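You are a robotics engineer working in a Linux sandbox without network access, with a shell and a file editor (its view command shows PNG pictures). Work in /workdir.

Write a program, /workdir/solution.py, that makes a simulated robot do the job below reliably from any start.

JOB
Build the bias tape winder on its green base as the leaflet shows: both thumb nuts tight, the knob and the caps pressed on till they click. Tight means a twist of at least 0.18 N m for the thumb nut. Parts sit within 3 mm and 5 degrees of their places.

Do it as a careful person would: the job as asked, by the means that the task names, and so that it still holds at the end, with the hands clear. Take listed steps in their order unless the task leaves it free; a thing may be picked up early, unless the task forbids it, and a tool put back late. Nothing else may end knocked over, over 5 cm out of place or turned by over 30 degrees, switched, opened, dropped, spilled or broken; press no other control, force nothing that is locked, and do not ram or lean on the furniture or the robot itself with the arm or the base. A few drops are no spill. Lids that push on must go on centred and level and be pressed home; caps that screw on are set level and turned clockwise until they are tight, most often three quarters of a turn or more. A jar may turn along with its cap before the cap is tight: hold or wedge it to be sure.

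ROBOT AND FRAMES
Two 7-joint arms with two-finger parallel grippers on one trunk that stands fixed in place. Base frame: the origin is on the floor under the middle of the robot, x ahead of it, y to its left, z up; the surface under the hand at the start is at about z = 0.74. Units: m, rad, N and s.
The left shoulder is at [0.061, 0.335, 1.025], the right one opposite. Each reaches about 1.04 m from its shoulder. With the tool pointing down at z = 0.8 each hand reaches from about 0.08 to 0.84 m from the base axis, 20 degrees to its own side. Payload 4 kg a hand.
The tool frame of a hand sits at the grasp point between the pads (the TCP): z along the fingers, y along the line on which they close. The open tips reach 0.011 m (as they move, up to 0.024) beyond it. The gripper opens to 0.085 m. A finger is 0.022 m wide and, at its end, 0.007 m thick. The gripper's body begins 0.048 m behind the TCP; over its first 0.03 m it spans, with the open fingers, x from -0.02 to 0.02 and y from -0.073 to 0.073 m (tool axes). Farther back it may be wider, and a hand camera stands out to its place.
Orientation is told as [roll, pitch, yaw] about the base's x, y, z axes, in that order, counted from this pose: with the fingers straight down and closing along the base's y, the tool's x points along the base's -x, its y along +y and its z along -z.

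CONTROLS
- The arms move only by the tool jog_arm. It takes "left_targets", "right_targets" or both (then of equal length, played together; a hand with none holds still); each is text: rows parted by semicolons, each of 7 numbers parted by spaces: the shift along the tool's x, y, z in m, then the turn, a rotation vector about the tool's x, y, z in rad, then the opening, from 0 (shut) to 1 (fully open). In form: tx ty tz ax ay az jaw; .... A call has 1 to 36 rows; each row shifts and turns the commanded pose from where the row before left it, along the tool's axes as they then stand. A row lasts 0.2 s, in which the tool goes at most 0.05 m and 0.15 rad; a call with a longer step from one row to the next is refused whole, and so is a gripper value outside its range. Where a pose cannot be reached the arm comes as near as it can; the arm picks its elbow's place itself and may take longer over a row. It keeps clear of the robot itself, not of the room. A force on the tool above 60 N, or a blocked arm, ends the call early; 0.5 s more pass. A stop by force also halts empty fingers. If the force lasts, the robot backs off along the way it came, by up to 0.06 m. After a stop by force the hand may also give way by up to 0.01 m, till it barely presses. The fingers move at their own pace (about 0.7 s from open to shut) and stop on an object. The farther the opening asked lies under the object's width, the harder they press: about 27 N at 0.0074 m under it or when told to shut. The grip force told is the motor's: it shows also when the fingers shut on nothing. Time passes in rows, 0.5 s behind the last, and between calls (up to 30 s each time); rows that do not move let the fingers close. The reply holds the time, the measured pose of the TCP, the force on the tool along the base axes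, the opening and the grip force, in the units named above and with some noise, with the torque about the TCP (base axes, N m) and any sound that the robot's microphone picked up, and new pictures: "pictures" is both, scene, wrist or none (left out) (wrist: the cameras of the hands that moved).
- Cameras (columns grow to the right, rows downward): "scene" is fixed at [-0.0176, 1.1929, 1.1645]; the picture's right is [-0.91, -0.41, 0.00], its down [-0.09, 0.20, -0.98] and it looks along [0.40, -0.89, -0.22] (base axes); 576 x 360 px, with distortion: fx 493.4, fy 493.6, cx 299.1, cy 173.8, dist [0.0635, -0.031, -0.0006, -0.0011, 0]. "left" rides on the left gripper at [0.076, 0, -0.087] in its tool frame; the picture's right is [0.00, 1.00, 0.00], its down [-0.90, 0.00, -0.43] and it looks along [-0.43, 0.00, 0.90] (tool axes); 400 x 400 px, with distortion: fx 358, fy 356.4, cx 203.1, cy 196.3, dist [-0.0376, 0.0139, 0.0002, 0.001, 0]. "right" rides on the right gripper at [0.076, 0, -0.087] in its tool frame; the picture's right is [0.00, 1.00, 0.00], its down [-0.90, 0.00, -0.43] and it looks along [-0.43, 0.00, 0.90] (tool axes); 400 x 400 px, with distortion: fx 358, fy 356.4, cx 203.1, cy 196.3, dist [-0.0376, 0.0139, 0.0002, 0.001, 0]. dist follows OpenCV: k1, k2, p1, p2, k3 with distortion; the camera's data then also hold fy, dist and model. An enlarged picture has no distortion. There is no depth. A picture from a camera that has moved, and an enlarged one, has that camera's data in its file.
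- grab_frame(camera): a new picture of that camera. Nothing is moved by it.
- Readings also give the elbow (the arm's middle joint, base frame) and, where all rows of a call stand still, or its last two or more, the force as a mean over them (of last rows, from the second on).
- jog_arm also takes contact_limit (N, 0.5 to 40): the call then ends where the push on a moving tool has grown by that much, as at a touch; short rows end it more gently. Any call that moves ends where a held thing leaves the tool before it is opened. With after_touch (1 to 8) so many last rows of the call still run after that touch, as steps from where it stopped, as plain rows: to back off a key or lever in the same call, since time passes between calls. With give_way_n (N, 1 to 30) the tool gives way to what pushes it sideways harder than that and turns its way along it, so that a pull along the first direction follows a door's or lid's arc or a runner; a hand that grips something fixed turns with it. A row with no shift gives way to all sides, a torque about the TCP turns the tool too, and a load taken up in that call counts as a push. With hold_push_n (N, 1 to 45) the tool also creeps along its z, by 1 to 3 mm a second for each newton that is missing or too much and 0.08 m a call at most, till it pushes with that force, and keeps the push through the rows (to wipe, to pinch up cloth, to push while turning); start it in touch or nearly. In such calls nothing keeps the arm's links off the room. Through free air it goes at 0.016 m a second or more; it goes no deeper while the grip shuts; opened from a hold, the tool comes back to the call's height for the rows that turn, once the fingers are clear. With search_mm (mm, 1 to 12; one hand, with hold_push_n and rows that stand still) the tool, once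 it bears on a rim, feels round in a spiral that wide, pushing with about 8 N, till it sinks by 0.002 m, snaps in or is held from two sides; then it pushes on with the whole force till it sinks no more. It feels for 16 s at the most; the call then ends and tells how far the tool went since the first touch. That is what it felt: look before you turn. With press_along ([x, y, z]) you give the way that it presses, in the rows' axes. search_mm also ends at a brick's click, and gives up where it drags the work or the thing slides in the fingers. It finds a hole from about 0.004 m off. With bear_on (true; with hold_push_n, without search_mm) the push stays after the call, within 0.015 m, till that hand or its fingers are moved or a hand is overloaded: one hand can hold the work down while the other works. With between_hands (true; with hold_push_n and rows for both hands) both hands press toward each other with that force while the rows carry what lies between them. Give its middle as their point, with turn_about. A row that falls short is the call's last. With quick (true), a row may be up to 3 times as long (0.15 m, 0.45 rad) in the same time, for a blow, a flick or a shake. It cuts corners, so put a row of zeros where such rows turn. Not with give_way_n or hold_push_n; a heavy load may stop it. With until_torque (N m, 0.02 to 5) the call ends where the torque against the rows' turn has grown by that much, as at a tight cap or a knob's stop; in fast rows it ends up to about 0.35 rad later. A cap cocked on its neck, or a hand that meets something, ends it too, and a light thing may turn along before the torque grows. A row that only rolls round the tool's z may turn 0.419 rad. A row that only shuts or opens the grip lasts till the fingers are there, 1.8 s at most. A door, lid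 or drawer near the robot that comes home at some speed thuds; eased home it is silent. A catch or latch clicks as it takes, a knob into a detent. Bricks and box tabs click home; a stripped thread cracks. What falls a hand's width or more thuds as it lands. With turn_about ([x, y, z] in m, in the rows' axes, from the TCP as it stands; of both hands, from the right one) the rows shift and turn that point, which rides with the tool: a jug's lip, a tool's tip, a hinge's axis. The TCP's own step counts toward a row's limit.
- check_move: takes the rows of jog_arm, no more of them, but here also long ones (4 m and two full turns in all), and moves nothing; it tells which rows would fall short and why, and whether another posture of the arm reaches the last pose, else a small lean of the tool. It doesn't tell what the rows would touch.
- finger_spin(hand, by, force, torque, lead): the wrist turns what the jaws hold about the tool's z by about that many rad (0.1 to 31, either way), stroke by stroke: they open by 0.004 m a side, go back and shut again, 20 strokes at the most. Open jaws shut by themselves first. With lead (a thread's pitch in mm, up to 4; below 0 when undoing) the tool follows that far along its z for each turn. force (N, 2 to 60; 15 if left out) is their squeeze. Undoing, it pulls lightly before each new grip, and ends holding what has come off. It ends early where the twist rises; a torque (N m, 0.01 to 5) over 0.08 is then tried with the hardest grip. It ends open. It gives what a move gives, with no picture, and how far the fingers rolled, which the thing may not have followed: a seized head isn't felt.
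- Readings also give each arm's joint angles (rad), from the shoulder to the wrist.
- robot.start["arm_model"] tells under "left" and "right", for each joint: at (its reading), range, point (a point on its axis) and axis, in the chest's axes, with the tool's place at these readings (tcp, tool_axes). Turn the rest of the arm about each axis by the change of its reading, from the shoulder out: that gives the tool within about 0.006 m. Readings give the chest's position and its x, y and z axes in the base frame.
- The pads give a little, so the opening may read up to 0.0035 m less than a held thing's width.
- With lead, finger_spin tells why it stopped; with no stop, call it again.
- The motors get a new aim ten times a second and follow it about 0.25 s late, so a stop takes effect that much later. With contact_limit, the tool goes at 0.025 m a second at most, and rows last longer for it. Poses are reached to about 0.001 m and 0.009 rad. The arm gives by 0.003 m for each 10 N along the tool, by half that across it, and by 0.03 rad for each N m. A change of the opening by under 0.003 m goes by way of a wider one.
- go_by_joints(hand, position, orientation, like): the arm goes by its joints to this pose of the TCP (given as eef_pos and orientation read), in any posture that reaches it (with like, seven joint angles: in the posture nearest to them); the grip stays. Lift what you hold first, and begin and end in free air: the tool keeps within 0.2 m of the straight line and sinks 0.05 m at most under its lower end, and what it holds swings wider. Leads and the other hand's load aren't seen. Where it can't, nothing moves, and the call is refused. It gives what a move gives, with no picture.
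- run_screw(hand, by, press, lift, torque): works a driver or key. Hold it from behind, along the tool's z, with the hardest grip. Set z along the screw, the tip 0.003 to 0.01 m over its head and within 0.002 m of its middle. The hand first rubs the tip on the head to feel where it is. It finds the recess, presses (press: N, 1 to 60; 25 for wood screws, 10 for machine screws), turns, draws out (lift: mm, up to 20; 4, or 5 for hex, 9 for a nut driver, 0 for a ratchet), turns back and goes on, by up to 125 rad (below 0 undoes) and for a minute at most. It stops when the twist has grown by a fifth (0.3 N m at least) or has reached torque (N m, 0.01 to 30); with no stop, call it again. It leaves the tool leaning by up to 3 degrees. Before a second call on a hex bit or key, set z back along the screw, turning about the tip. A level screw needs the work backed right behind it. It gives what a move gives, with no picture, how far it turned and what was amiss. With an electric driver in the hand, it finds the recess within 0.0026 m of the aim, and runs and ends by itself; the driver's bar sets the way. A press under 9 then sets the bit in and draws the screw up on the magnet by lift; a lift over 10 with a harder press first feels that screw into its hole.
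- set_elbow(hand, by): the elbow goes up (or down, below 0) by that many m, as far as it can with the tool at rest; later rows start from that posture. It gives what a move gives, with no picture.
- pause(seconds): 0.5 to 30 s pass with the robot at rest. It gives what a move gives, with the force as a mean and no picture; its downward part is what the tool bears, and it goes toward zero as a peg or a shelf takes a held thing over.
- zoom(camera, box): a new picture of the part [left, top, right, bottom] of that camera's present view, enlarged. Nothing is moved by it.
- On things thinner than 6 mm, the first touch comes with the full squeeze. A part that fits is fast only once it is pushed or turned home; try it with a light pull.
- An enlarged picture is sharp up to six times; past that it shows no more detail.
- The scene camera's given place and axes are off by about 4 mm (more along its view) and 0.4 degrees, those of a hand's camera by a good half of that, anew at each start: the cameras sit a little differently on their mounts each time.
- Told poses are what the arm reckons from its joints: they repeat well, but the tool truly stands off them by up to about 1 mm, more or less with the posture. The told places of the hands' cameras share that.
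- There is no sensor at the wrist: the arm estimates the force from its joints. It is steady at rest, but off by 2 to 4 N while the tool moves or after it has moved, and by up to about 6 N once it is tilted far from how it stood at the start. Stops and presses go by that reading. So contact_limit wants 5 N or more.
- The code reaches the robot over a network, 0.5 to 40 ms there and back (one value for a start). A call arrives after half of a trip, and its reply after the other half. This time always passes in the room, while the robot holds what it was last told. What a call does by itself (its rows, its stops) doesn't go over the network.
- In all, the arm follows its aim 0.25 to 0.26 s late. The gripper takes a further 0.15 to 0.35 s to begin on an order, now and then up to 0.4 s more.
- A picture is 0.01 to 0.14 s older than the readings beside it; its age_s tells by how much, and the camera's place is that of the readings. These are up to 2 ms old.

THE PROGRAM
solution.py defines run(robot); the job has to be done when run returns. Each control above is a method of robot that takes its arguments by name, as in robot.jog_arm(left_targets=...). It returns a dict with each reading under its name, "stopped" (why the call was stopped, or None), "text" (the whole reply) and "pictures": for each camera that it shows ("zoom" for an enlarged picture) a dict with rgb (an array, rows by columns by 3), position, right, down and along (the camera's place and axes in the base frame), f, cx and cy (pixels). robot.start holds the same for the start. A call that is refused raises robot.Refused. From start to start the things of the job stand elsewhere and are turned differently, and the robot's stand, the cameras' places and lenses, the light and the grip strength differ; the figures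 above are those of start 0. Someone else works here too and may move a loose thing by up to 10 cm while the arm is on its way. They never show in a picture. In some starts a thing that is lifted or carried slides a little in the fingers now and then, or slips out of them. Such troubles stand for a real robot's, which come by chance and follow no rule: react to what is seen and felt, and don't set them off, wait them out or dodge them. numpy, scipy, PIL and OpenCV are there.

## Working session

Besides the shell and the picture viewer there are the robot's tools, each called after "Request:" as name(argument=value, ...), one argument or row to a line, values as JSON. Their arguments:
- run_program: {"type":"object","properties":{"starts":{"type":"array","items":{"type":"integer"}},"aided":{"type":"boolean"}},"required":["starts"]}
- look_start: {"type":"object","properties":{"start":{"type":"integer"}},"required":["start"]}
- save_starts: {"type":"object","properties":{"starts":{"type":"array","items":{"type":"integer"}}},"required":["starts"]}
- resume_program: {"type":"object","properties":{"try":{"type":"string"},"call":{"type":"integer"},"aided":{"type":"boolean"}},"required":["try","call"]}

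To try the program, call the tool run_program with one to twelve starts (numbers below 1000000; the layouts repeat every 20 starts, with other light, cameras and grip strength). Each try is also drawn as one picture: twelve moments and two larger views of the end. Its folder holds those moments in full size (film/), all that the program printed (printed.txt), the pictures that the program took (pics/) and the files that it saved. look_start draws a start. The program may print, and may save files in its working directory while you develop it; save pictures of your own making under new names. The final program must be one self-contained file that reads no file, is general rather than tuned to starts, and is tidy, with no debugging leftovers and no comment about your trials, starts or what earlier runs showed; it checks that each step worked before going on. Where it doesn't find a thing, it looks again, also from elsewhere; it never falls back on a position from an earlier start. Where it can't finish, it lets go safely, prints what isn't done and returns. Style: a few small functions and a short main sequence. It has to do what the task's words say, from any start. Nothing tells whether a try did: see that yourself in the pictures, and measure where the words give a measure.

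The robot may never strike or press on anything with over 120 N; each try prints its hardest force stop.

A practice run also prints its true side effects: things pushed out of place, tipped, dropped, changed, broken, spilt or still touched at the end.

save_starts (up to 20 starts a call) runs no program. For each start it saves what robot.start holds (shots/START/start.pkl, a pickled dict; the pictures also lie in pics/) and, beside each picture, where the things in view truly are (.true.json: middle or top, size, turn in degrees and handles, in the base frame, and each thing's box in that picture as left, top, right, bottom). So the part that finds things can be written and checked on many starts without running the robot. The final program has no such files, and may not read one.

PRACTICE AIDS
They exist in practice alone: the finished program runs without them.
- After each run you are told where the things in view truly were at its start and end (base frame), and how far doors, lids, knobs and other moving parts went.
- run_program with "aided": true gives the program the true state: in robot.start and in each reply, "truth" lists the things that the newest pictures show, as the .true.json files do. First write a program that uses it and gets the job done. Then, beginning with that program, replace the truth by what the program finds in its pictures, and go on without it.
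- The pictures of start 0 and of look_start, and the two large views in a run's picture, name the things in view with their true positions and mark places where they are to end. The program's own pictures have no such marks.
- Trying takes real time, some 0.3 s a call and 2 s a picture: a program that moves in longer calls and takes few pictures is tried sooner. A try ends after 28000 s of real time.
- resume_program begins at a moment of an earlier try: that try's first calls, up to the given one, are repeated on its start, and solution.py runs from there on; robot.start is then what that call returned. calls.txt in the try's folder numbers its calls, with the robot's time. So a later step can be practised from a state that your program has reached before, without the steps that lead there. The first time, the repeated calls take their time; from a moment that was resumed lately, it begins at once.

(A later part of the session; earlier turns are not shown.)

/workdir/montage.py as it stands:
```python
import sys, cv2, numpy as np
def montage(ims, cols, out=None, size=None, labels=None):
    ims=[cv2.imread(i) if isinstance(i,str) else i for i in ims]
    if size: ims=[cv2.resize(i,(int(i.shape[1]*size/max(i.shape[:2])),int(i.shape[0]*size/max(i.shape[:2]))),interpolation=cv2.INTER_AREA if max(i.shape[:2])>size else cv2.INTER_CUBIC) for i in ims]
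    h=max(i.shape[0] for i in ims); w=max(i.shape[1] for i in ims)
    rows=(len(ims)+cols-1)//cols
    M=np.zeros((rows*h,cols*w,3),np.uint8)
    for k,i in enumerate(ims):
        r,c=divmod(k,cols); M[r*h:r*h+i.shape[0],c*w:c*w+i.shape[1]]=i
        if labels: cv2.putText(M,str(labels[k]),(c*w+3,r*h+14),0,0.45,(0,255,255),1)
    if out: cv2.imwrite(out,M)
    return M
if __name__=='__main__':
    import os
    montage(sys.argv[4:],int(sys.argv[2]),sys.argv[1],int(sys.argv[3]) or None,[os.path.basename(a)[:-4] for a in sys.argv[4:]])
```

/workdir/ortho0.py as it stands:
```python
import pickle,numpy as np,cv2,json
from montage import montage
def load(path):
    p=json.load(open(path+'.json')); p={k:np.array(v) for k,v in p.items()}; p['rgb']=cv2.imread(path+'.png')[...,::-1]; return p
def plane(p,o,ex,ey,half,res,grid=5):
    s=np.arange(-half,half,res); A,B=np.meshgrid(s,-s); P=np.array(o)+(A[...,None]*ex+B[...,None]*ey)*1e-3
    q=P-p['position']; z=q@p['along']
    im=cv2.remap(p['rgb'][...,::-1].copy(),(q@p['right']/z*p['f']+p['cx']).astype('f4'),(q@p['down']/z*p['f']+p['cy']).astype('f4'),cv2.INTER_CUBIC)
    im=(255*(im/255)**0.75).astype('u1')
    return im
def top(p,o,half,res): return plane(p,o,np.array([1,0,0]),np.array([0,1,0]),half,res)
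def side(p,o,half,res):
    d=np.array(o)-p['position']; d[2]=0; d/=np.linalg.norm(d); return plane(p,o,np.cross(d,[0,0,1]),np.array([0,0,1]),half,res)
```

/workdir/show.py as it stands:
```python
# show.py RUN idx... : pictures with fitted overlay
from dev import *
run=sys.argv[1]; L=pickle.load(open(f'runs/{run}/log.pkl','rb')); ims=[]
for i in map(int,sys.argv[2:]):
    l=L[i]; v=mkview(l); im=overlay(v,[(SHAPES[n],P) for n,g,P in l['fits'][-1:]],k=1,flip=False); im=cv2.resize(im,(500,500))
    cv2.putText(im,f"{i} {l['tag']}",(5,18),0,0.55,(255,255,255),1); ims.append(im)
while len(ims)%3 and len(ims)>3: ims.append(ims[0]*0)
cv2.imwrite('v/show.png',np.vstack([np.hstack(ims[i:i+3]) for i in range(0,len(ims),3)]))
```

```bash
cd /workdir; cat src/p2_vision.py; cat src/p3_parts.py
```

```text
# ---------------------------------------------------------------- pictures

class View:
    """An enlarged picture, the pose of its camera, and the (shape, pose) of what may block it."""

    def __init__(self, picture, told, mount, screens=()):
        self.told, self.camera, self.screens = told, told @ mount, list(screens)
        self.f, self.centre = picture["f"], np.array([picture["cx"], picture["cy"]])
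        self.rgb = picture["rgb"]
        self.tones, self.grains = np.log(self.rgb.astype(np.float32) + 20), {}

    def pixels(self, points):
        local = apply(inv(self.camera), points)
        return local[..., :2] / np.maximum(local[..., 2:], 0.01) * self.f + self.centre

    def on_level(self, pixels, z):
        """Where the rays through the pixels meet the level plane at z."""
        flat = (pixels - self.centre) / self.f
        rays = flat @ self.camera[:3, :2].T + self.camera[:3, 2]
        return self.camera[:3, 3] + rays * (z - self.camera[2, 3]) / np.minimum(rays[..., 2:], -0.01)

    def pixel_size(self, point):
        return apply(inv(self.camera), point)[2] / self.f

    @staticmethod
    def sample(image, pixels):
        return cv2.remap(image, pixels.astype(np.float32), None, cv2.INTER_LINEAR, borderMode=cv2.BORDER_REPLICATE)

    def sees(self, points):
        pixels = self.pixels(points)
        seen = np.all((pixels > 2) & (pixels < np.array(self.rgb.shape[1::-1]) - 3), axis=1)
        for shape, place in self.screens:
            back = inv(place)
            seen[seen] = ~shape.hides(apply(back, points[seen]), apply(back, self.camera[:3, 3]))
        return seen

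    def edges(self, shape, place):
        """The shape's edge points in view, with the directions along and across each edge."""
        eye = self.camera[:3, 3]
        points, along = shape.edges(apply(inv(place), eye))
        points, along = apply(place, points), along @ place[:3, :3].T
        seen = self.sees(points)
        return points[seen], along[seen], unit(np.cross(along, points - eye))[seen]

    @cached_property
    def tints(self):
        """Brightness, redness and blueness of each pixel, counted from the commonest warm tint: the table's."""
        tints = cv2.transform(cv2.GaussianBlur(self.tones, (0, 0), 1), np.array([[1 / 3] * 3, [1, -1, 0], [0, -1, 1]]))
        some = tints[::14, ::14].reshape(-1, 3)
        warmth = some[:, 1] - some[:, 2]
        warm = some[warmth >= np.median(warmth)]
        alike = np.exp(-(((warm[:, None] - warm) / (0.3, 0.04, 0.07)) ** 2).sum(2))
        return tints - np.average(warm, axis=0, weights=alike[alike.sum(1).argmax()]).astype(np.float32)

    def grain(self, blur):
        """The edge in each pixel, as a vector at twice its angle, in units of the picture's noise."""
        blur = round(max(blur, 0.8), 1)
        if blur not in self.grains:
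            tones = cv2.GaussianBlur(self.tones, (0, 0), blur)
            dx, dy = cv2.Scharr(tones, -1, 1, 0), cv2.Scharr(tones, -1, 0, 1)
            parts = [cv2.transform(part, np.ones((1, 3))) for part in (dx * dx - dy * dy, 2 * dx * dy)]
            self.grains[blur] = cv2.merge(parts) / (np.median(cv2.magnitude(*parts)[::3, ::3]) + 1e-6)
        return self.grains[blur]

    def normals(self, points, along):
        """The directions that the grain has on edges that run along these lines."""
        way = unit(self.pixels(points + along * 0.1 * MM) - self.pixels(points))
        return np.c_[way[:, 1] ** 2 - way[:, 0] ** 2, -2 * way[:, 0] * way[:, 1]][:, None]

    def edge_offsets(self, points, along, across, span):
        """How far across from each point the picture has an edge, and how clear it is (0 to 1)."""
        pixel = self.pixel_size(points.mean(0))
        span = max(span, 1.2 * pixel)
        offsets = np.linspace(-2.5, 2.5, 31) * span
        probes = self.pixels(points[:, None] + across[:, None] * offsets[:, None])
        grain = self.sample(self.grain(span / pixel / 4), probes)
        slope = np.sqrt(np.maximum(3 * (grain * self.normals(points, along)).sum(2) - 2 * norm(grain, axis=2), 0))
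        left, mid, right = slope[:, :-2], slope[:, 1:-1], slope[:, 2:]
        clear = mid ** 2 / (mid ** 2 + 3 * mid + 30) * ((mid >= left) & (mid > right))
        best = np.arange(len(points)), np.argmax(clear * np.exp(-0.5 * (offsets[1:-1] / span) ** 2), axis=1)
        near = np.exp(-0.5 * ((offsets - offsets[1:-1][best[1], None]) / max(1.5 * pixel, span / 3)) ** 2) * slope ** 4
        return near @ offsets / (near.sum(1) + 1e-9), clear[best]

    def evidence(self, shape, place, shifts=np.zeros((1, 3)), tolerance=0.25 * MM):
        """How well the shape's edges show (0 to 1) for each shift of its pose, and how many edge points are in view."""
        points, along, _ = self.edges(shape, place)
        count = len(points)
        if count < 12:
            return np.zeros(len(shifts)), count
        points, along = points[::count // 250 + 1], along[::count // 250 + 1]
        middle = points.mean(0)
        pixels = self.pixels(points)[:, None] + self.pixels(middle + shifts) - self.pixels(middle)
        grain = self.sample(self.grain(tolerance / self.pixel_size(middle)), pixels)
        size = cv2.magnitude(*cv2.split(grain))
        return (np.maximum(2 * (grain * self.normals(points, along)).sum(2) - size, 0) / (size + 20)).mean(0), count

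    def agreement(self, shape, place):
        return self.evidence(shape, place)[0][0]

    def support(self, shape, place, **options):
        """How many edge points show, beyond what shows by chance."""
        shares, count = self.evidence(shape, place, **options)
        return (shares - 0.25) * count


def level_shifts(reach, pitch):
    steps = np.arange(-int(reach / pitch), int(reach / pitch) + 1) * pitch
    return np.array([(x, y, 0) for x, y in product(steps, steps) if np.hypot(x, y) <= reach])


def search(view, shape, guesses, reach, pitch=0.7 * MM):
    """The pose that agrees best with the view, among the guesses shifted level by up to reach."""
    shifts = level_shifts(reach, pitch)
    scores = np.array([view.evidence(shape, guess, shifts, pitch * 0.6)[0] for guess in guesses])
    guess, shift = np.unravel_index(scores.argmax(), scores.shape)
    return nudged(guesses[guess], shifts[shift])


def triangulate(views, shape, guesses, reach):
    """The guess that the views support best, shifted to where their lines of sight to it meet."""
    shifts = level_shifts(reach, 1.2 * MM)
    scores = np.array([[view.support(shape, guess, shifts=shifts, tolerance=0.7 * MM) for view in views]
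                       for guess in guesses])
    best = scores.max(2).sum(1).argmax()
    eyes = np.array([view.camera[:3, 3] for view in views]) - apply(guesses[best], shape.middle)
    across = [np.eye(3) - np.outer(ray, ray) for ray in unit(shifts[scores[best].argmax(1)] - eyes)]
    return nudged(guesses[best], np.linalg.solve(sum(across), sum(map(np.dot, across, eyes))))


def robust_step(rows, offsets, weights, span, drift, leeway):
    """The least-squares step that meets the offsets, ignoring outliers and staying within leeway."""
    step = np.zeros(len(leeway))
    for scale in (1.0, 0.6, 0.4, 0.4):
        trust = weights / (1 + ((offsets - rows @ step) / (span * scale)) ** 2) ** 2 / (0.5 * MM) ** 2
        step = np.linalg.solve((rows.T * trust) @ rows + np.diag(leeway ** -2.0),
                               (rows.T * trust) @ offsets - drift / leeway ** 2)
    return step


# Leeways: how far a pose may be shifted along, and turned about, each axis.
ON_LEVEL = np.array([0.01, 0.01, 1e-5, 1e-5, 1e-5, 0.2])
ON_ANY_LEVEL = np.array([0.01, 0.01, 0.01, 1e-5, 1e-5, 0.2])
ANYHOW = np.array([0.01, 0.01, 0.01, 0.2, 0.2, 0.2])
IN_HAND = np.array([0.001, 0.0005, 0.004, 0.002, 0.1, 0.1])
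ON_PIN = np.array([0.0005, 0.0005, 0.003, 0.01, 0.01, 0.2])
FROM_AFAR = (2.5, 2, 1.5, 1, 0.7, 0.4, 0.25)  # how far off an edge is looked for, round by round (mm)


def fit(views, shape, guess, leeway=ON_LEVEL, spans=(1.5, 0.8, 0.4, 0.25), frame=np.eye(4)):
    """The pose at which the shape's edges lie on those of the views, within a leeway along the frame's axes."""
    place, axes = guess, frame[:3, :3]
    for span in np.array(spans) * MM:
        found = []
        for view in views:
            points, along, across = view.edges(shape, place)
            if len(points):
                rows = np.c_[across @ axes, np.cross(points - place[:3, 3], across) @ axes]
                found.append((rows, *view.edge_offsets(points, along, across, span)))
        if found:
            drift = np.r_[(place - guess)[:3, 3] @ axes, turn_of(place @ inv(guess)) @ axes]
            step = robust_step(*map(np.concatenate, zip(*found)), span, drift, leeway)
            place = nudged(place, axes @ step[:3], axes @ step[3:])
    return place


def fit_mount(views, shape, place, spans=(12, 2, 1.5, 1, 0.7, 0.5, 0.4, 0.3)):
    """How the camera truly sits on its mount, and the pose of a shape seen from several sides."""
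    mount = np.eye(4)
    leeway = np.r_[ON_LEVEL, [0.002] * 3, [0.004] * 3]
    for span in np.array(spans) * MM:
        found = []
        for view in views:
            view.camera = view.told @ mount
            points, along, across = view.edges(shape, place)
            axes, eye = view.told[:3, :3], view.camera[:3, 3]
            rows = np.c_[across, np.cross(points - place[:3, 3], across),
                         -across @ axes, -np.cross(points - eye, across) @ axes]
            if span > 5 * MM:
                shift = (search(view, shape, [place], span, 1.2 * MM) - place)[:3, 3]
                found.append((rows, across @ shift, np.full(len(rows), 0.01)))
            elif len(rows):
                found.append((rows, *view.edge_offsets(points, along, across, span)))
        drift = np.r_[np.zeros(6), mount[:3, 3], turn_of(mount)]
        step = robust_step(*map(np.concatenate, zip(*found)), span, drift, leeway)
        place, mount = nudged(place, step[:3], step[3:6]), nudged(mount, step[6:9], step[9:])
    return mount, place


# ---------------------------------------------------------------- the kit

def tint(bright=(-9, 9), red=(-9, 9), blue=(-9, 9)):
    """The lower and upper limits of a tint."""
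    return tuple(np.array([bright, red, blue], float).T)


def grey(*bright):
    return tint(bright, (-0.28, -0.04), (0.08, 0.45))


@dataclass
class Handle:
    """Where the fingers can hold a part (mm)."""
    width: float
    tip: float             # height of the fingertips over the part's foot
    waist: float = 0       # height at which they can hold it from the side, if they can
    x: float = 0
    ways: int = 24         # from how many sides
    cost: float = 0


@dataclass(eq=False)
class Kind:
    name: str
    tints: list = ()
    handles: list = ()
    topples: tuple = ()    # the tilts at which it can lie once it has fallen over (degrees)
    symmetry: int = 0      # how often in a turn it looks the same; 0 if it is round
    reversible: bool = False  # whether it is the same upside down
    teeth: int = 0
    frail: bool = False    # whether a firm grip would crush it

    def __post_init__(self):
        self.shape = SHAPES[self.name]


BASE = Kind("base", [tint(red=(-9, -0.28), blue=(0, 0.35))], symmetry=1)
FURNITURE = Kind("furniture")  # beyond the two ends of the table
LEAFLET = Kind("leaflet", [grey(0.1, 9)])
PLATE = Kind("bridge plate", [grey(-0.3, 9)],
             [Handle(38, 1.5, x=x, ways=2, cost=abs(x) / 20) for x in (0, -20, 20, -40)], symmetry=1, reversible=True)
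UPPER_FLANGE = Kind("upper reel flange", [grey(0, 9)], [Handle(22, 5.5)])
LOWER_FLANGE = Kind("lower reel flange", [tint(red=(0.2, 9), blue=(-9, 0.08))], [Handle(32.8, 5.5)], symmetry=4)
LARGE_GEAR = Kind("large gear", [grey(-0.3, 9)], [Handle(23.8, 16, 27)], symmetry=4, teeth=28)
IDLER = Kind("idler gear", [tint(red=(-9, -0.25), blue=(0.38, 9))], [Handle(23.8, 12.5)], symmetry=22, teeth=22)
SMALL_GEAR = Kind("small gear", [tint(red=(-0.2, 0.2), blue=(-9, -0.25))], [Handle(23.8, 22, 27)], (110,),
                  symmetry=4, teeth=12)
CRANK = Kind("crank arm", [grey(-9, 0.1)], [Handle(34, 2, ways=2), Handle(8, 16, 29, CRANK_PIN[0], cost=2)], (90, -90),
             symmetry=1)
NUT = Kind("thumb nut", [tint(red=(-9, 0.18), blue=(-9, -0.18)), tint((0.33, 9))], [Handle(27.6, 3, 9.5)], (90, 180))
CORE = Kind("reel core", [tint((-9, dark), (-0.08, 0.12), (-0.15, 0.12)) for dark in (-0.2, -0.4, -0.6)],
            [Handle(40.6, 6, 12.5)], (90,), reversible=True, frail=True)
KNOB = Kind("knob", [tint(red=(0.08, 0.3), blue=(-0.25, 0.12))], [Handle(22.4, 8, 19)], (87, 180))
PILLAR = Kind("bridge pillar", [tint((-9, -0.45), (-0.28, -0.02), (0.06, 0.45))], [Handle(18, 6, 16.5)], (90,),
              reversible=True)
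ROLLER = Kind("guide roller", [tint(red=(-0.1, 9), blue=(0.42, 9))], [Handle(18, 2, 16)], (90,), reversible=True)
CAP = Kind("cap", [tint(red=(0.25, 9), blue=(0.12, 9))], [Handle(21.8, 3, 7)], (90, 180))
COLLAR = Kind("thrust collar", [grey(-0.8, 9)], [Handle(20, 2, 5)], (90,), reversible=True)

# The surest to tell come first: what has been found is blotted out before the next kind is looked for.
BIG_KINDS = PLATE, UPPER_FLANGE, LOWER_FLANGE, LARGE_GEAR
SMALL_KINDS = IDLER, CRANK, NUT, SMALL_GEAR, CORE, KNOB, PILLAR, ROLLER, CAP, COLLAR


@dataclass(eq=False)
class Seat:
    """A part's place on the base (mm)."""
    kind: Kind
    at: tuple              # None for the pin of the crank
    foot: float
    gates: tuple           # the tops of the pins that the part goes over
    yaw: float = 0
    driver: Kind = None    # the part that it has to be in step with,
    ratio: float = 1       # and how far it turns with that


SEATS = [
    *[Seat(COLLAR, at, 0, (top,)) for at, top in zip(SHAFTS, SHAFT_TOPS)],
    Seat(LARGE_GEAR, SHAFTS[0], 10, SHAFT_TOPS[:1]),
    Seat(IDLER, SHAFTS[1], 10, SHAFT_TOPS[1:2], TURN / 44, LARGE_GEAR, -28 / 22),
    Seat(SMALL_GEAR, SHAFTS[2], 10, SHAFT_TOPS[2:], 0, IDLER, -22 / 12),
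    *[Seat(PILLAR, at, 0, (STUD_TOP,)) for at in STUDS],
    Seat(PLATE, (0, 0), 33, (SHAFT_TOPS[2], STUD_TOP)),
    *[Seat(NUT, at, 41, (STUD_TOP,)) for at in STUDS],
    Seat(ROLLER, POST, 41, (POST_TOP,)),
    Seat(CRANK, SHAFTS[0], 43, SHAFT_TOPS[:1], driver=LARGE_GEAR),
    Seat(LOWER_FLANGE, SHAFTS[2], 43, SHAFT_TOPS[2:], driver=SMALL_GEAR),
    Seat(KNOB, None, 56.5, (76,), driver=CRANK),
    Seat(CORE, SHAFTS[2], 46.5, SHAFT_TOPS[2:]),
    Seat(UPPER_FLANGE, SHAFTS[2], 71.5, SHAFT_TOPS[2:]),
    Seat(CAP, SHAFTS[0], 57, SHAFT_TOPS[:1]),
    Seat(CAP, SHAFTS[2], 89, SHAFT_TOPS[2:]),
]


@dataclass(eq=False)
class Thing:
    kind: Kind
    place: np.ndarray
    seat: Seat = None      # where it has been mounted

    @property
    def middle(self):
        return apply(self.place, self.kind.shape.middle)

    @property
    def cloud(self):
        return apply(self.place, self.kind.shape.cloud)
```

```bash
cd /workdir; python show.py 041_start192 38 39 40 52 53 54
```

```text
(no output)
```

View /workdir/v/show.png

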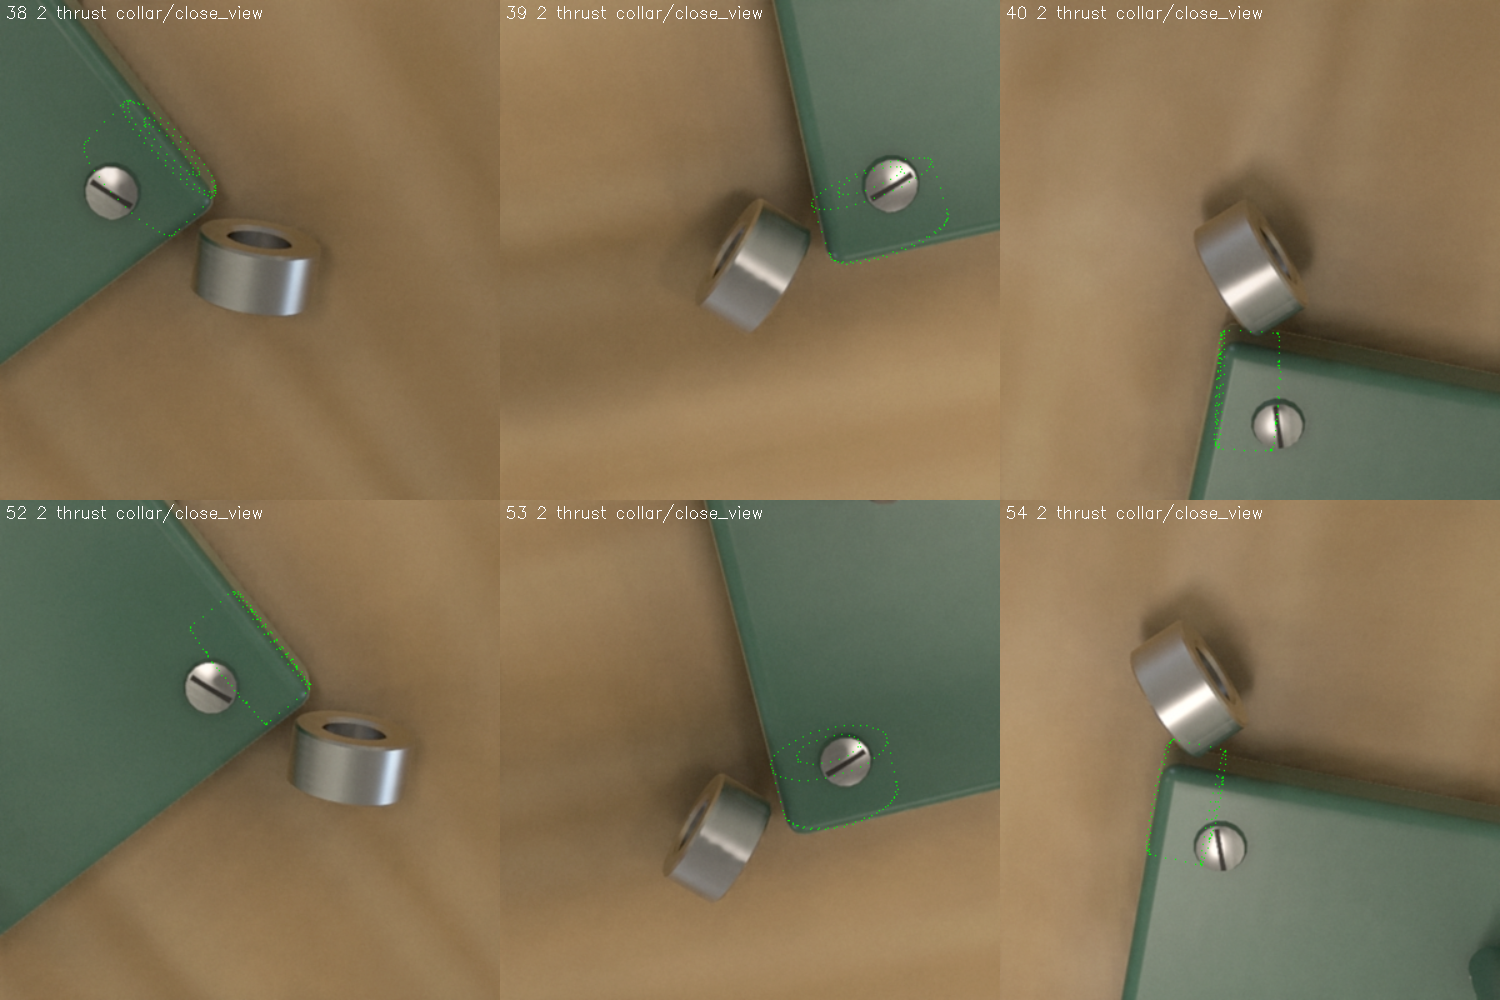

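```bash
cd /workdir; cat dev.py; cat t25.py; cat t53.py; cat hooks.py
```

```text
import glob,pickle,json,time,sys
for _f in sorted(glob.glob('/workdir/src/p*.py')): exec(compile(open(_f).read(),_f,'exec'))
from montage import montage
from ortho0 import load
np.set_printoptions(precision=2,suppress=True,linewidth=170)
def overlay(v,items,k=2,col=(0,255,0),gamma=0.8,flip=True):
    im=cv2.resize((255*(v.rgb[...,::-1]/255)**gamma).astype('u1'),None,fx=k,fy=k,interpolation=cv2.INTER_CUBIC)
    for sh,T in items:
        for u in (v.pixels(v.edges(sh,T)[0])+0.5)*k-0.5:
            if k>=2: cv2.circle(im,tuple(int(round(a*8)) for a in u),7,col,-1,cv2.LINE_AA,3)
            else: im[int(round(u[1])),int(round(u[0]))]=col
    return im[::-1,::-1].copy() if flip else im
def six(T): return np.r_[T[:3,3]*1e3,Rotation.from_matrix(T[:3,:3]).as_euler('xyz',degrees=True)]
def mkview(l,mount=None,fing=True):
    t=l['told']; pic=dict(right=t[:3,0],down=t[:3,1],along=t[:3,2],position=t[:3,3],f=l['f'],cx=l['c'][0],cy=l['c'][1],rgb=l['rgb'])
    return View(pic,t,l['mount'] if mount is None else mount,[(Shape(*[block(*b) for b in finger_boxes(l["gap"])]),l['pose'])] if fing else [])
def getlog(n): return pickle.load(open(glob.glob('/workdir/runs/%03d_*/log.pkl'%n)[0],'rb'))
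def alllines(sh,eye):
    lines = sh.rims + [line for loft in sh.lofts for line in loft.flanks(eye)]
    return list(map(np.concatenate, zip(*lines)))
def shapefit(build,par,groups,spans=(1,0.7,0.5,0.4,0.3,0.25,0.2,0.2),sig=0.7):
    """groups: [views, guess, leeway]"""
    names=list(par); x0=np.array([par[k] for k in names],float)+0.0013; x=x0.copy(); T=[g[1] for g in groups]; n=len(x); G=len(groups)
    for span in np.array(spans)*MM:
        sh=build(**dict(zip(names,x))); shs=[build(**dict(zip(names,x+1e-4*e))) for e in np.eye(n)]; F=[]
        for gi,(views,_,_) in enumerate(groups):
            for v in views:
                eye=apply(inv(T[gi]),v.camera[:3,3]); p,a=alllines(sh,eye); P=apply(T[gi],p); A=a@T[gi][:3,:3].T
                m=~sh.hides(p,eye)&~sh.holds(p)&v.sees(P)
                if not m.any(): continue
                ac=unit(np.cross(A,P-v.camera[:3,3]))[m]; rows=np.zeros((m.sum(),n+6*G))
                for k,s2 in enumerate(shs):
                    p2=alllines(s2,eye)[0]
                    if len(p2)==len(p): rows[:,k]=np.clip((((p2-p)@T[gi][:3,:3].T)[m]*ac).sum(1)/1e-7,-3,3)
                rows[:,n+6*gi:n+6*gi+6]=np.c_[ac,np.cross(P[m]-T[gi][:3,3],ac)]
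                F.append((rows,*v.edge_offsets(P[m],A[m],ac,span)))
        drift=np.concatenate([(x-x0)*MM]+[np.r_[t[:3,3]-g[1][:3,3],turn_of(t@inv(g[1]))] for t,g in zip(T,groups)])
        st=robust_step(*map(np.concatenate,zip(*F)),span,drift,np.concatenate([np.full(n,sig*MM)]+[g[2] for g in groups]))
        x=x+st[:n]/MM; T=[nudged(t,st[n+6*i:n+6*i+3],st[n+6*i+3:n+6*i+6]) for i,t in enumerate(T)]
    print({k:round(float(v),2) for k,v in zip(names,x)})
    return build(**dict(zip(names,x))),T
def truth(s):
    out=[]
    for c in ('scene','left','right'):
        for t in json.load(open(f'/workdir/shots/{s%20}/pics/000_{c}.true.json'))['things']:
            if not any(o['name']==t['name'] and o['centre']==t['centre'] for o in out): out.append(t)
    return out
S9=[0,2,4,7,8,9,10,11,12,16,18,19]
def log9(s): return pickle.load(open(f'/workdir/runs/009_start{s}/log.pkl','rb'))
# replan from the last saved state of runs
from dev import *
KINDS={k.name:k for k in (BASE,LEAFLET,FURNITURE)+BIG_KINDS+SMALL_KINDS}
def state(run,call=None):
    S=pickle.load(open(f'runs/{run}/states.pkl','rb')); st=pickle.loads(S[max(c for c in S if c<=(call or 1e9))]); arms=[]
    for d in st['arms']:
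        a=Arm.__new__(Arm); a.misses=[]; a.fence=1.0; vars(a).update(d); arms.append(a)
    return arms,[Thing(KINDS[n],P,None if s is None else SEATS[s]) for n,P,s in st['things']],SEATS[st['i']]
if __name__=='__main__':
  for run in sys.argv[1:]:
    run,*c=run.split(':'); arms,th,seat=state(run,*map(int,c))
    for part in [t for t in th if t.kind is seat.kind and not t.seat]:
        if part.kind.reversible and part.place[2,2]<0: m=pose(*part.kind.shape.middle); part.place=part.place@m@pose(roll=np.pi)@inv(m)
        t0=time.time(); p=plan_to_seat(arms,th,part,seat,pose(*np.r_[seat.at or (-24,0),seat.foot]*MM)); w='direct'
        if not p:
            p=plan_detour(arms,th,part); w='detour' if p else 'NONE'
        print(run,part.kind.name,six(inv(th[0].place)@part.place),w,'%.0fs'%(time.time()-t0),*((p.arm.name,round(p.cost,1),np.array([tilt_of(part.place@p.grip),tilt_of(p.goal@p.grip)]),round(p.width*1e3),round(p.drop*1e3),six(p.goal)) if p else ()),flush=True)
from t25 import *
import collections
R=pickle.load(open('feat.pkl','rb'))
C=[r for r in R if r['what']=='close_view']; G=[]
for k in range(0,len(C),3):
    g=C[k:k+3]; assert g[2]['i']==g[0]['i']+2
    G.append(dict(g[0],**{a:np.array([r[a] for r in g]) for a in('all','out','out2','all2','fill')},err=g[2]['err']))
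ok=lambda g:g['all'].mean()>.42 and g['all'].min()>.2
if __name__=='__main__':
    for n in sorted({g['n'] for g in G}):
        A=[g for g in G if g['n']==n and not g['clash']]
        f=lambda g:'%d/%d/%d%s'%(g['all'].mean()*100,g['out'].mean()*100,g['fill'].mean()*100,'' if g['err'] is None else '+' if g['err']<.004 else '!')
        print(n,'OK',*map(f,sorted(filter(ok,A),key=lambda g:g['all'].mean())[:9]))
        print('     lowest outline',*map(f,sorted(filter(ok,A),key=lambda g:g['out'].mean())[:4]))
        print('     REJ',*map(f,sorted([g for g in A if not ok(g)],key=lambda g:-g['out'].mean())[:8]))
    for w in('inspect','check_hold'):
        print(w)
        for n in sorted({g['n'] for g in G}):
            A=sorted([r for r in R if r['what']==w and r['n']==n and 0.2<r['all']<0.48],key=lambda r:r['all'])
            print('  ',n,*['%d/%d%s'%(r['all']*100,r['out']*100,'' if r['err'] is None else '+' if r['err']<.003 else '!') for r in A[:22]])

# ---- development hooks
import pickle, time, traceback, os
np.set_printoptions(precision=2,suppress=True,linewidth=170)
LOG=[]; TAG=['']; TR=open('trace.txt','w'); CALLS=[0]; CLOCK=[0]; TRUTH=[None]; T0=time.time()
def six(T): return np.r_[T[:3,3]*1e3,Rotation.from_matrix(T[:3,:3]).as_euler('xyz',degrees=True)].round(1)
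def log(*a): print('%4d %6.1f'%(CALLS[0],CLOCK[0]),*[('%.2f'%x if isinstance(x,(float,np.floating)) else x) for x in a],file=TR,flush=True)
class Spy:
    def __init__(s,r): s.r=r; s.start=r.start; s.Refused=r.Refused
    def __getattr__(s,n):
        f=getattr(s.r,n)
        def g(**k):
            CALLS[0]+=1
            try: o=f(**k)
            except s.Refused as e: log('  REFUSED',n,e); raise
            CLOCK[0]=o.get('clock',CLOCK[0])
            if 'truth' in o: TRUTH[0]=o['truth']
            ex=[l for l in o['text'].split('\n') if not l.startswith(('left_','right_','clock','chest','left joints','right joints','stops so','truth'))]
            if n not in('zoom','grab_frame','check_move') and (ex or o['stopped'] or (n=='go_by_joints' and CALLS[0]>3)):
                h=k.get('hand') or ('left' if 'left_targets' in k else 'right')
                log('  >',n,{a:b for a,b in k.items() if not a.endswith('targets') and a not in('like','position','orientation')},'z %.1f'%(o[h+'_eef_pos'][2]*1e3),'F',o[h+'_force'],'T',o[h+'_torque'],'gap',o[h+'_finger_gap']*1e3,o[h+'_finger_force'],' | '.join(ex).replace('the force on the tool changed by as much as was asked','CONTACT').replace("; the commanded pose now lies on the row's line, as far along as the tool got",'')[:400])
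            return o
        return g
_print=print
def print(*a,**k):
    if 'file' not in k: log('!!',*a)
    _print(*a,**k)
_look=Arm.look
def look_(self,*a,**k):
    v=_look(self,*a,**k)
    LOG.append(dict(tag=TAG[0]+'/'+traceback.extract_stack()[-2].name,arm=self.name,pose=self.pose,gap=self.gap,mount=self.mount,told=v.told,f=v.f,c=v.centre,rgb=v.rgb,clock=CLOCK[0],call=CALLS[0],kit=self.kit,held=self.held,truth=TRUTH[0],fits=[],things=[(t.kind.name,t.place) for t in BENCH[0].things]))
    v.index=len(LOG)-1
    return v
Arm.look=look_
def truth_near(l,n,c):
    T=[t for t in (l['truth'] or []) if (n in t['name'])]
    return min(T,key=lambda t:norm(c-t['centre'])) if T else None
_fit=fit
def fit(views,shape,guess,*a,**k):
    P=_fit(views,shape,guess,*a,**k); v=views[0]
    if traceback.extract_stack()[-2].name not in('spot','locate'):
        n=[n for n,s in SHAPES.items() if s is shape][0]; ag=v.agreement(shape,P); l=LOG[v.index]; l['fits'].append((n,guess,P))
        c=apply(P,shape.middle); t=truth_near(l,n,c)
        if l['held'] is not None: guess=l['pose']@l['held']
        log('  fit',v.index,l['tag'].split('/')[1],l['arm'][0],'agr %.2f'%ag,'d',np.r_[(P-guess)[:3,3]@l['pose'][:3,:3]*1e3,np.degrees(turn_of(P@inv(guess))@l['pose'][:3,:3])].round(1),*(('err',((c-t['centre'])@l['pose'][:3,:3]*1e3).round(1),'tilt',t['tilt']) if t else ()))
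    return P
_locate=locate
def locate(views,part):
    P=_locate(views,part); sh=part.kind.shape; c=apply(P,sh.middle); t=truth_near(LOG[-1],part.kind.name,c)
    for v in views: LOG[v.index]['fits'].append((part.kind.name,part.place,P))
    log('  locate',views[0].index,part.kind.name,'from',(part.middle*1e3).round(),'at',(c*1e3).round(),'tilt %.0f'%np.degrees(tilt_of(P)),'agr',np.array([v.agreement(sh,P) for v in views]),*(('err',((c-t['centre'])*1e3).round(1),'tilt',t['tilt']) if t else ()))
    return P
KINDS={k.name:k for k in (BASE,LEAFLET,FURNITURE)+BIG_KINDS+SMALL_KINDS}; ALLSEATS=list(SEATS); BENCH=[None]
def save_state(b,i):
    st=dict(i=i,calls=CALLS[0],things=[(t.kind.name,t.place,ALLSEATS.index(t.seat) if t.seat else None) for t in b.things],arms=[{k:v for k,v in vars(a).items() if k not in('robot','reply','lens')}|dict(lens={k:v for k,v in a.lens.items() if k!='rgb'}) for a in b.arms])
    STATES[CALLS[0]]=pickle.dumps(st)
STATES={}; RESUME=None; UNTIL=99
_Bench=Bench
def Bench(robot):
    if not RESUME: BENCH[0]=_Bench(robot); return BENCH[0]
    st=pickle.loads(pickle.load(open(f'/workdir/runs/{RESUME[0]}/states.pkl','rb'))[RESUME[1]]); b=_Bench.__new__(_Bench); b.arms=[]
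    for d in st['arms']:
        a=Arm.__new__(Arm); a.misses=[]; vars(a).update(d); a.robot=robot; b.arms.append(a)
    b.things=[Thing(KINDS[n],P,None if s is None else ALLSEATS[s]) for n,P,s in st['things']]; CALLS[0]=st['calls']; BENCH[0]=b
    for a in b.arms: a.fence=b.loose(LEAFLET)[0].cloud[:,0].min()-0.015
    return b
_goal_of=goal_of
def goal_of(b,seat):
    if traceback.extract_stack()[-2].name=='mount': save_state(b,ALLSEATS.index(seat)); log('  state')
    return _goal_of(b,seat)
_mount=mount
def mount(b,seat):
    i=ALLSEATS.index(seat)
    if i>=UNTIL: raise Trouble('until')
    TAG[0]=f'{i} {seat.kind.name}'; log('=====',i,seat.kind.name,'real %.0f'%(time.time()-T0))
    p=_mount(b,seat); log('mounted',seat.kind.name,six(inv(b.kit)@p.place)); return p
_sink=Arm.sink
def sink_(s,z,f): _sink(s,z,f); log('  sunk short',(s.pose[2,3]-z)*1e3,'F',s.reply[s.name+'_force'],'gap',s.gap*1e3,s.reply[s.name+'_finger_force'])
Arm.sink=sink_
_attempt=attempt
def attempt(b,p,seat):
    log('  plan' if seat else '  DETOUR',p.arm.name,p.cost,'leans',np.array([tilt_of(p.part.place@p.grip),tilt_of(p.goal@p.grip)]),'drop %.0f'%(p.drop*1e3),'at',six(p.part.place),'to',six(p.goal)); _attempt(b,p,seat)
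_identify=identify
def identify(v,k,t): _identify(v,k,t); log('found',len(t)-3,[six(a.kit)[[0,1,5]] for a in BENCH[0].arms])
_run=run; AFTER=lambda b:None
def run(robot):
    robot=Spy(robot)
    try:
        if RESUME:
            b=Bench(robot)
            for seat in ALLSEATS[sum(bool(t.seat) for t in b.things):UNTIL]:
                part=mount(b,seat)
                if seat.kind is NUT: tighten(b,part)
                if seat.kind in (KNOB,CAP): press_home(b,part)
        else: _run(robot)
        AFTER(BENCH[0])
    except Exception: log(traceback.format_exc()); _print(traceback.format_exc()[-500:])
    finally: pickle.dump(LOG,open('log.pkl','wb')); pickle.dump(STATES,open('states.pkl','wb'))
_drag=drag_free
def drag_free(b,p): log('  DRAG',p.kind.name,six(inv(b.kit)@p.place)); _drag(b,p)
```

```bash
cd /workdir; cat src/p1_shapes.py; cat t52.py
```

```text
# ---------------------------------------------------------------- shapes

def polygon(corners):
    angles = np.arange(corners) * TURN / corners
    return np.c_[np.cos(angles), np.sin(angles)]


def toothed(teeth):
    """The outline of a module 3 gear with a tooth on its x axis."""
    flank = np.array([-3.7 - 2.3j, -1.6 - 2.05j, 0 - 1.85j, 2.4 - 0.8j]) + 1.5 * teeth
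    rim = np.outer(np.exp(1j * TURN * np.arange(teeth) / teeth), np.r_[flank, flank[::-1].conj()]).ravel()
    return np.c_[rim.real, rim.imag]


def link(x0, radius0, x1, radius1):
    """The outline round two discs on the x axis."""
    ends = np.r_[polygon(16) * radius0 + (x0, 0), polygon(16) * radius1 + (x1, 0)]
    return cv2.convexHull(ends.astype(np.float32))[:, 0].astype(float)


def spread(loop, count):
    """Evenly spaced points on a closed line, and the line's direction at each."""
    sides = np.roll(loop, -1, axis=0) - loop
    starts = np.r_[0, np.cumsum(norm(sides, axis=1))]
    way = (np.arange(count) + 0.5) * starts[-1] / count
    side = np.searchsorted(starts, way) - 1
    along = unit(sides[side])
    return loop[side] + along * (way - starts[side])[:, None], along


class Loft:
    """A solid or a hole: an outline that is scaled by a profile of (scale, z), from the foot up."""

    def __init__(self, outline, profile, at=(0, 0), hole=False):
        self.scales, self.heights = np.array(profile, float).T * MM
        self.at, self.hole = np.array(at) * MM, hole
        self.rings = np.array([np.c_[outline * scale + self.at, np.full(len(outline), z)]
                               for scale, z in zip(self.scales, self.heights)])
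        self.low, self.high = self.rings.min((0, 1)) - MM, self.rings.max((0, 1)) + MM
        rim = spread(outline, 2000)[0]
        self.radii = np.interp(np.linspace(-np.pi, np.pi, 1441), np.arctan2(rim[:, 1], rim[:, 0]),
                               norm(rim, axis=1), period=TURN)

    def holds(self, points, margin):
        """Which points lie more than margin inside."""
        result = np.all((points > self.low) & (points < self.high), axis=-1)
        flat, z = points[result][:, :2] - self.at, points[result][:, 2]
        scales = [np.interp(z + side * margin, self.heights, self.scales, -1, -1) for side in (-1, 1)]
        scale = np.minimum(*scales) if margin > 0 else np.maximum(*scales)
        radius = self.radii[np.rint(np.arctan2(flat[:, 1], flat[:, 0]) * 1440 / TURN).astype(int) + 720]
        result[result] = norm(flat, axis=1) < radius * scale - margin
        return result

    def rims(self):
        for ring in self.rings:
            length = norm(np.roll(ring, 1, axis=0) - ring, axis=1).sum()
            yield spread(ring, int(np.clip(length / (1.5 * MM), 20, 201)))

    def flanks(self, eye):
        """Points and directions on the lines where the side turns away from the eye."""
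        for foot, top in zip(self.rings, self.rings[1:]):
            count = int((top[0, 2] - foot[0, 2]) / (1.5 * MM))
            facing = (np.cross(np.roll(foot, -1, axis=0) - foot, top - foot) * (eye - foot)).sum(1) > 0
            for i in np.flatnonzero(facing != np.roll(facing, 1)) if count else ():
                steps = (np.arange(count)[:, None] + 0.5) / count
                yield foot[i] + steps * (top[i] - foot[i]), np.tile(unit(top[i] - foot[i]), (count, 1))


class Shape:
    """Solids less holes. A part's origin is in the middle of its foot. Smooth sides show only their outline."""

    RAY = np.r_[np.geomspace(0.6, 30, 30), np.arange(34, 130, 4)] * MM

    def __init__(self, *lofts, smooth=False):
        self.lofts, self.smooth = sorted(lofts, key=lambda loft: loft.hole), smooth
        self.rims = [rim for loft in lofts for rim in loft.rims()]
        self.corners = np.concatenate([points for points, _ in self.rims])
        self.low, self.high = self.corners.min(0), self.corners.max(0)
        self.box = np.c_[self.low, self.high][None]
        self.middle, self.size = (self.low + self.high) / 2, self.high - self.low
        self.radius = norm(self.corners - self.middle, axis=1).max()
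        grid = np.random.default_rng(0).uniform(self.low, self.high, (3000, 3))
        self.body = grid[self.holds(grid, 0.5 * MM)][:300]
        walls = [np.linspace(foot, top, int((top - foot)[0, 2] / (4 * MM)) + 1).reshape(-1, 3)
                 for loft in lofts for foot, top in zip(loft.rings, loft.rings[1:])]
        cloud = np.concatenate([self.corners, *walls])
        self.cloud = cloud[np.unique(cloud // (4 * MM), axis=0, return_index=True)[1]]

    def holds(self, points, margin=0.2 * MM):
        inside = np.zeros(points.shape[:-1], bool)
        for loft in self.lofts:
            inside = inside & ~loft.holds(points, -margin) if loft.hole else inside | loft.holds(points, margin)
        return inside

    def hides(self, points, eye):
        rays = points[:, None] + unit(eye - points)[:, None] * self.RAY[:, None]
        return self.holds(rays).any(1)

    def edges(self, eye):
        """Points and directions on the edges that the eye sees."""
        lines = self.rims + [line for loft in self.lofts for line in loft.flanks(eye)]
        points, along = map(np.concatenate, zip(*lines))
        seen = ~self.hides(points, eye) & ~self.holds(points)
        if self.smooth:
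            on_ends = np.abs(points[:, 2] - self.middle[2]) > self.size[2] / 2 - MM
            seen &= on_ends | ~self.hides(points, 2 * points - eye)
        return points[seen], along[seen]


ROUND = polygon(48)
SQUARE = np.array([(1, 1), (-1, 1), (-1, -1), (1, -1)], float)


def turned(*profile, at=(0, 0)):
    return Loft(ROUND, profile, at)


def bore(radius, top, chamfer=0.0, at=(0, 0), outline=ROUND):
    mouth = [(radius, top - chamfer)] if chamfer else []
    return Loft(outline, [(radius, 0), *mouth, (radius + chamfer, top)], at, hole=True)


def block(x, y, z):
    """A box between the given limits."""
    return Loft(SQUARE * (np.ptp(x) / 2, np.ptp(y) / 2), [(1, z[0]), (1, z[1])], (np.mean(x), np.mean(y)))


def gear(teeth, *hub):
    return Shape(Loft(toothed(teeth), [(1, 0), (1, 10)]), *hub)


def pin(radius, top, at, foot=0):
    return turned((radius, foot), (radius, top - 1.5), (radius - 1, top), at=at)


SQUARE_HUB = turned((11.9, 10), (11.9, 32.6)), Loft(SQUARE, [(8.3, 33), (8.3, 43.5), (6.8, 45)]), bore(5.25, 45)
STUDS, STUD_TOP = [(-142.6, 0), (142.2, 0)], 55.3
SHAFTS, SHAFT_TOPS = [(-67.8, 0), (8.1, 0), (60.1, 0)], (67.3, 45.3, 99.3)
POST, POST_TOP = (107.1, -44), 76.2
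CRANK_PIN = (44, 0)

SHAPES = {
    "base": Shape(Loft(SQUARE * (167, 55.6), [(1, -13), (1, -1.2)], at=(0, -6)),
                  *[pin(3.9, STUD_TOP, at) for at in STUDS],
                  *[pin(4.95, top, at) for at, top in zip(SHAFTS, SHAFT_TOPS)],
                  turned((6.9, 0), (6.9, 40.5), at=POST), pin(3, POST_TOP, POST, foot=41),
                  *[turned((3.95, 0), (3.95, 1.6), at=at) for at in product((-155.2, 155.2), (-50, 38))]),
    "leaflet": Shape(*[block((-215, 215), (0.58 * z - 2, 160), (z, z + 20)) for z in range(0, 260, 20)]),
    "furniture": Shape(block((500, 560), (-10, 330), (95, 130)), block((-540, -480), (-200, 400), (40, 70))),
    "square hub": Shape(*SQUARE_HUB),
    "thrust collar": Shape(turned((10, 0.5), (10, 9.5), (9.5, 10)), bore(5.35, 10, 0.65)),
    "large gear": gear(28, *SQUARE_HUB),
    "idler gear": gear(22, turned((11.9, 10), (11.9, 21.6), (11.5, 22)), bore(5.25, 22)),
    "small gear": gear(12, *SQUARE_HUB),
    "bridge pillar": Shape(turned((8.65, 0), (8.65, 33)), bore(4.25, 33, 0.65)),
    "bridge plate": Shape(Loft(link(-138.5, 19, 138.5, 19), [(1, 0), (1, 8)]),
                          *[bore(radius, 8, at=at) for radius, at in zip((4.3, 4.3, 12.4, 5.6, 12.4), STUDS + SHAFTS)]),
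    "thumb nut": Shape(turned((8.4, 0), (8.4, 6), (13.1, 6), (13.7, 7), (13.7, 15), (13, 16)), bore(4.3, 16, 0.7)),
    "guide roller": Shape(turned((9.5, 0), (9.5, 2.9), (8, 4.7), (8, 27.3), (9.5, 29.1), (9.5, 32)),
                          bore(3.3, 32, 0.5), smooth=True),
    "crank arm": Shape(Loft(link(0, 17, 44, 10), [(1, 0), (1, 12.8)]), bore(8.7, 12.8, outline=SQUARE),
                       pin(3.95, 33, CRANK_PIN, foot=12.8)),
    "lower reel flange": Shape(turned((45, 0), (45, 3.5), (16.4, 3.5), (16.4, 14.5), (14.9, 16)),
                               bore(8.7, 16, outline=SQUARE)),
    "reel core": Shape(turned((20.3, 0.4), (20.3, 24.6), (19.9, 25)), bore(16.9, 25, 0.65)),
    "upper reel flange": Shape(turned((45, 0), (45, 3.5), (11, 3.5), (11, 15.5), (10.5, 16)), bore(5.3, 16, 0.5)),
    "knob": Shape(turned((9.4, 0), (10.6, 3.5), (11.6, 30), (9, 35)), bore(4.5, 20), smooth=True),
    "cap": Shape(turned((10, 0), (10.9, 1.2), (10.9, 12), (7.9, 16)), bore(5.4, 11), smooth=True),
}


from t25 import *
from multiprocessing import Pool
cv2.setNumThreads(1)
class Outl:
    def __init__(s,shape): s.shape=shape
    def edges(s,eye):
        p,a=s.shape.edges(eye); o=~s.shape.hides(p,2*p-eye); return p[o],a[o]
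def one(f):
    out=[]
    try: L=pickle.load(open(f,'rb'))
    except Exception: return out
    for i,l in enumerate(L):
        if 'things' not in l: return out
        for n,g,P in l['fits']:
            if n not in KINDS: continue
            k=KINDS[n]; me=Thing(k,P); th=[Thing(KINDS[a],b) for a,b in l['things'] if a in KINDS]
            what=l['tag'].split('/')[1]
            if what=='inspect': th.remove(min([t for t in th if t.kind is k],key=lambda t:apart(t.place,P)))
            if what=='check_hold': th=[]
            v=mkview(l); v.screens+=[(t.kind.shape,t.place) for t in th if t.kind not in(LEAFLET,FURNITURE) and norm(t.middle-me.middle)<t.kind.shape.radius+k.shape.radius+0.03]
            body=apply(P,k.shape.body); body=body[v.sees(body)]; px=np.rint(v.pixels(body)).astype(int)
            fill=np.max([m[px[:,1],px[:,0]]>0 for m in tinted(v,k)],axis=0).mean() if len(px)>10 else 0
            T=[norm(me.middle-t['centre']) for t in (l['truth'] or []) if n in t['name']]
            out.append(dict(run=f.split('/')[1],i=i,n=n,what=what,P=P,all=v.evidence(k.shape,P)[0][0],out=v.evidence(Outl(k.shape),P)[0][0],out2=v.evidence(Outl(k.shape),P,tolerance=0.45*MM)[0][0],all2=v.evidence(k.shape,P,tolerance=0.45*MM)[0][0],fill=fill,err=min(T) if T else None,clash=clashes(me,th)))
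    return out
if __name__=='__main__':
    with Pool(6) as p: R=sum(p.map(one,sorted(glob.glob('runs/0[23]*/log.pkl')),1),[])
    pickle.dump(R,open('feat.pkl','wb')); print(len(R))
```

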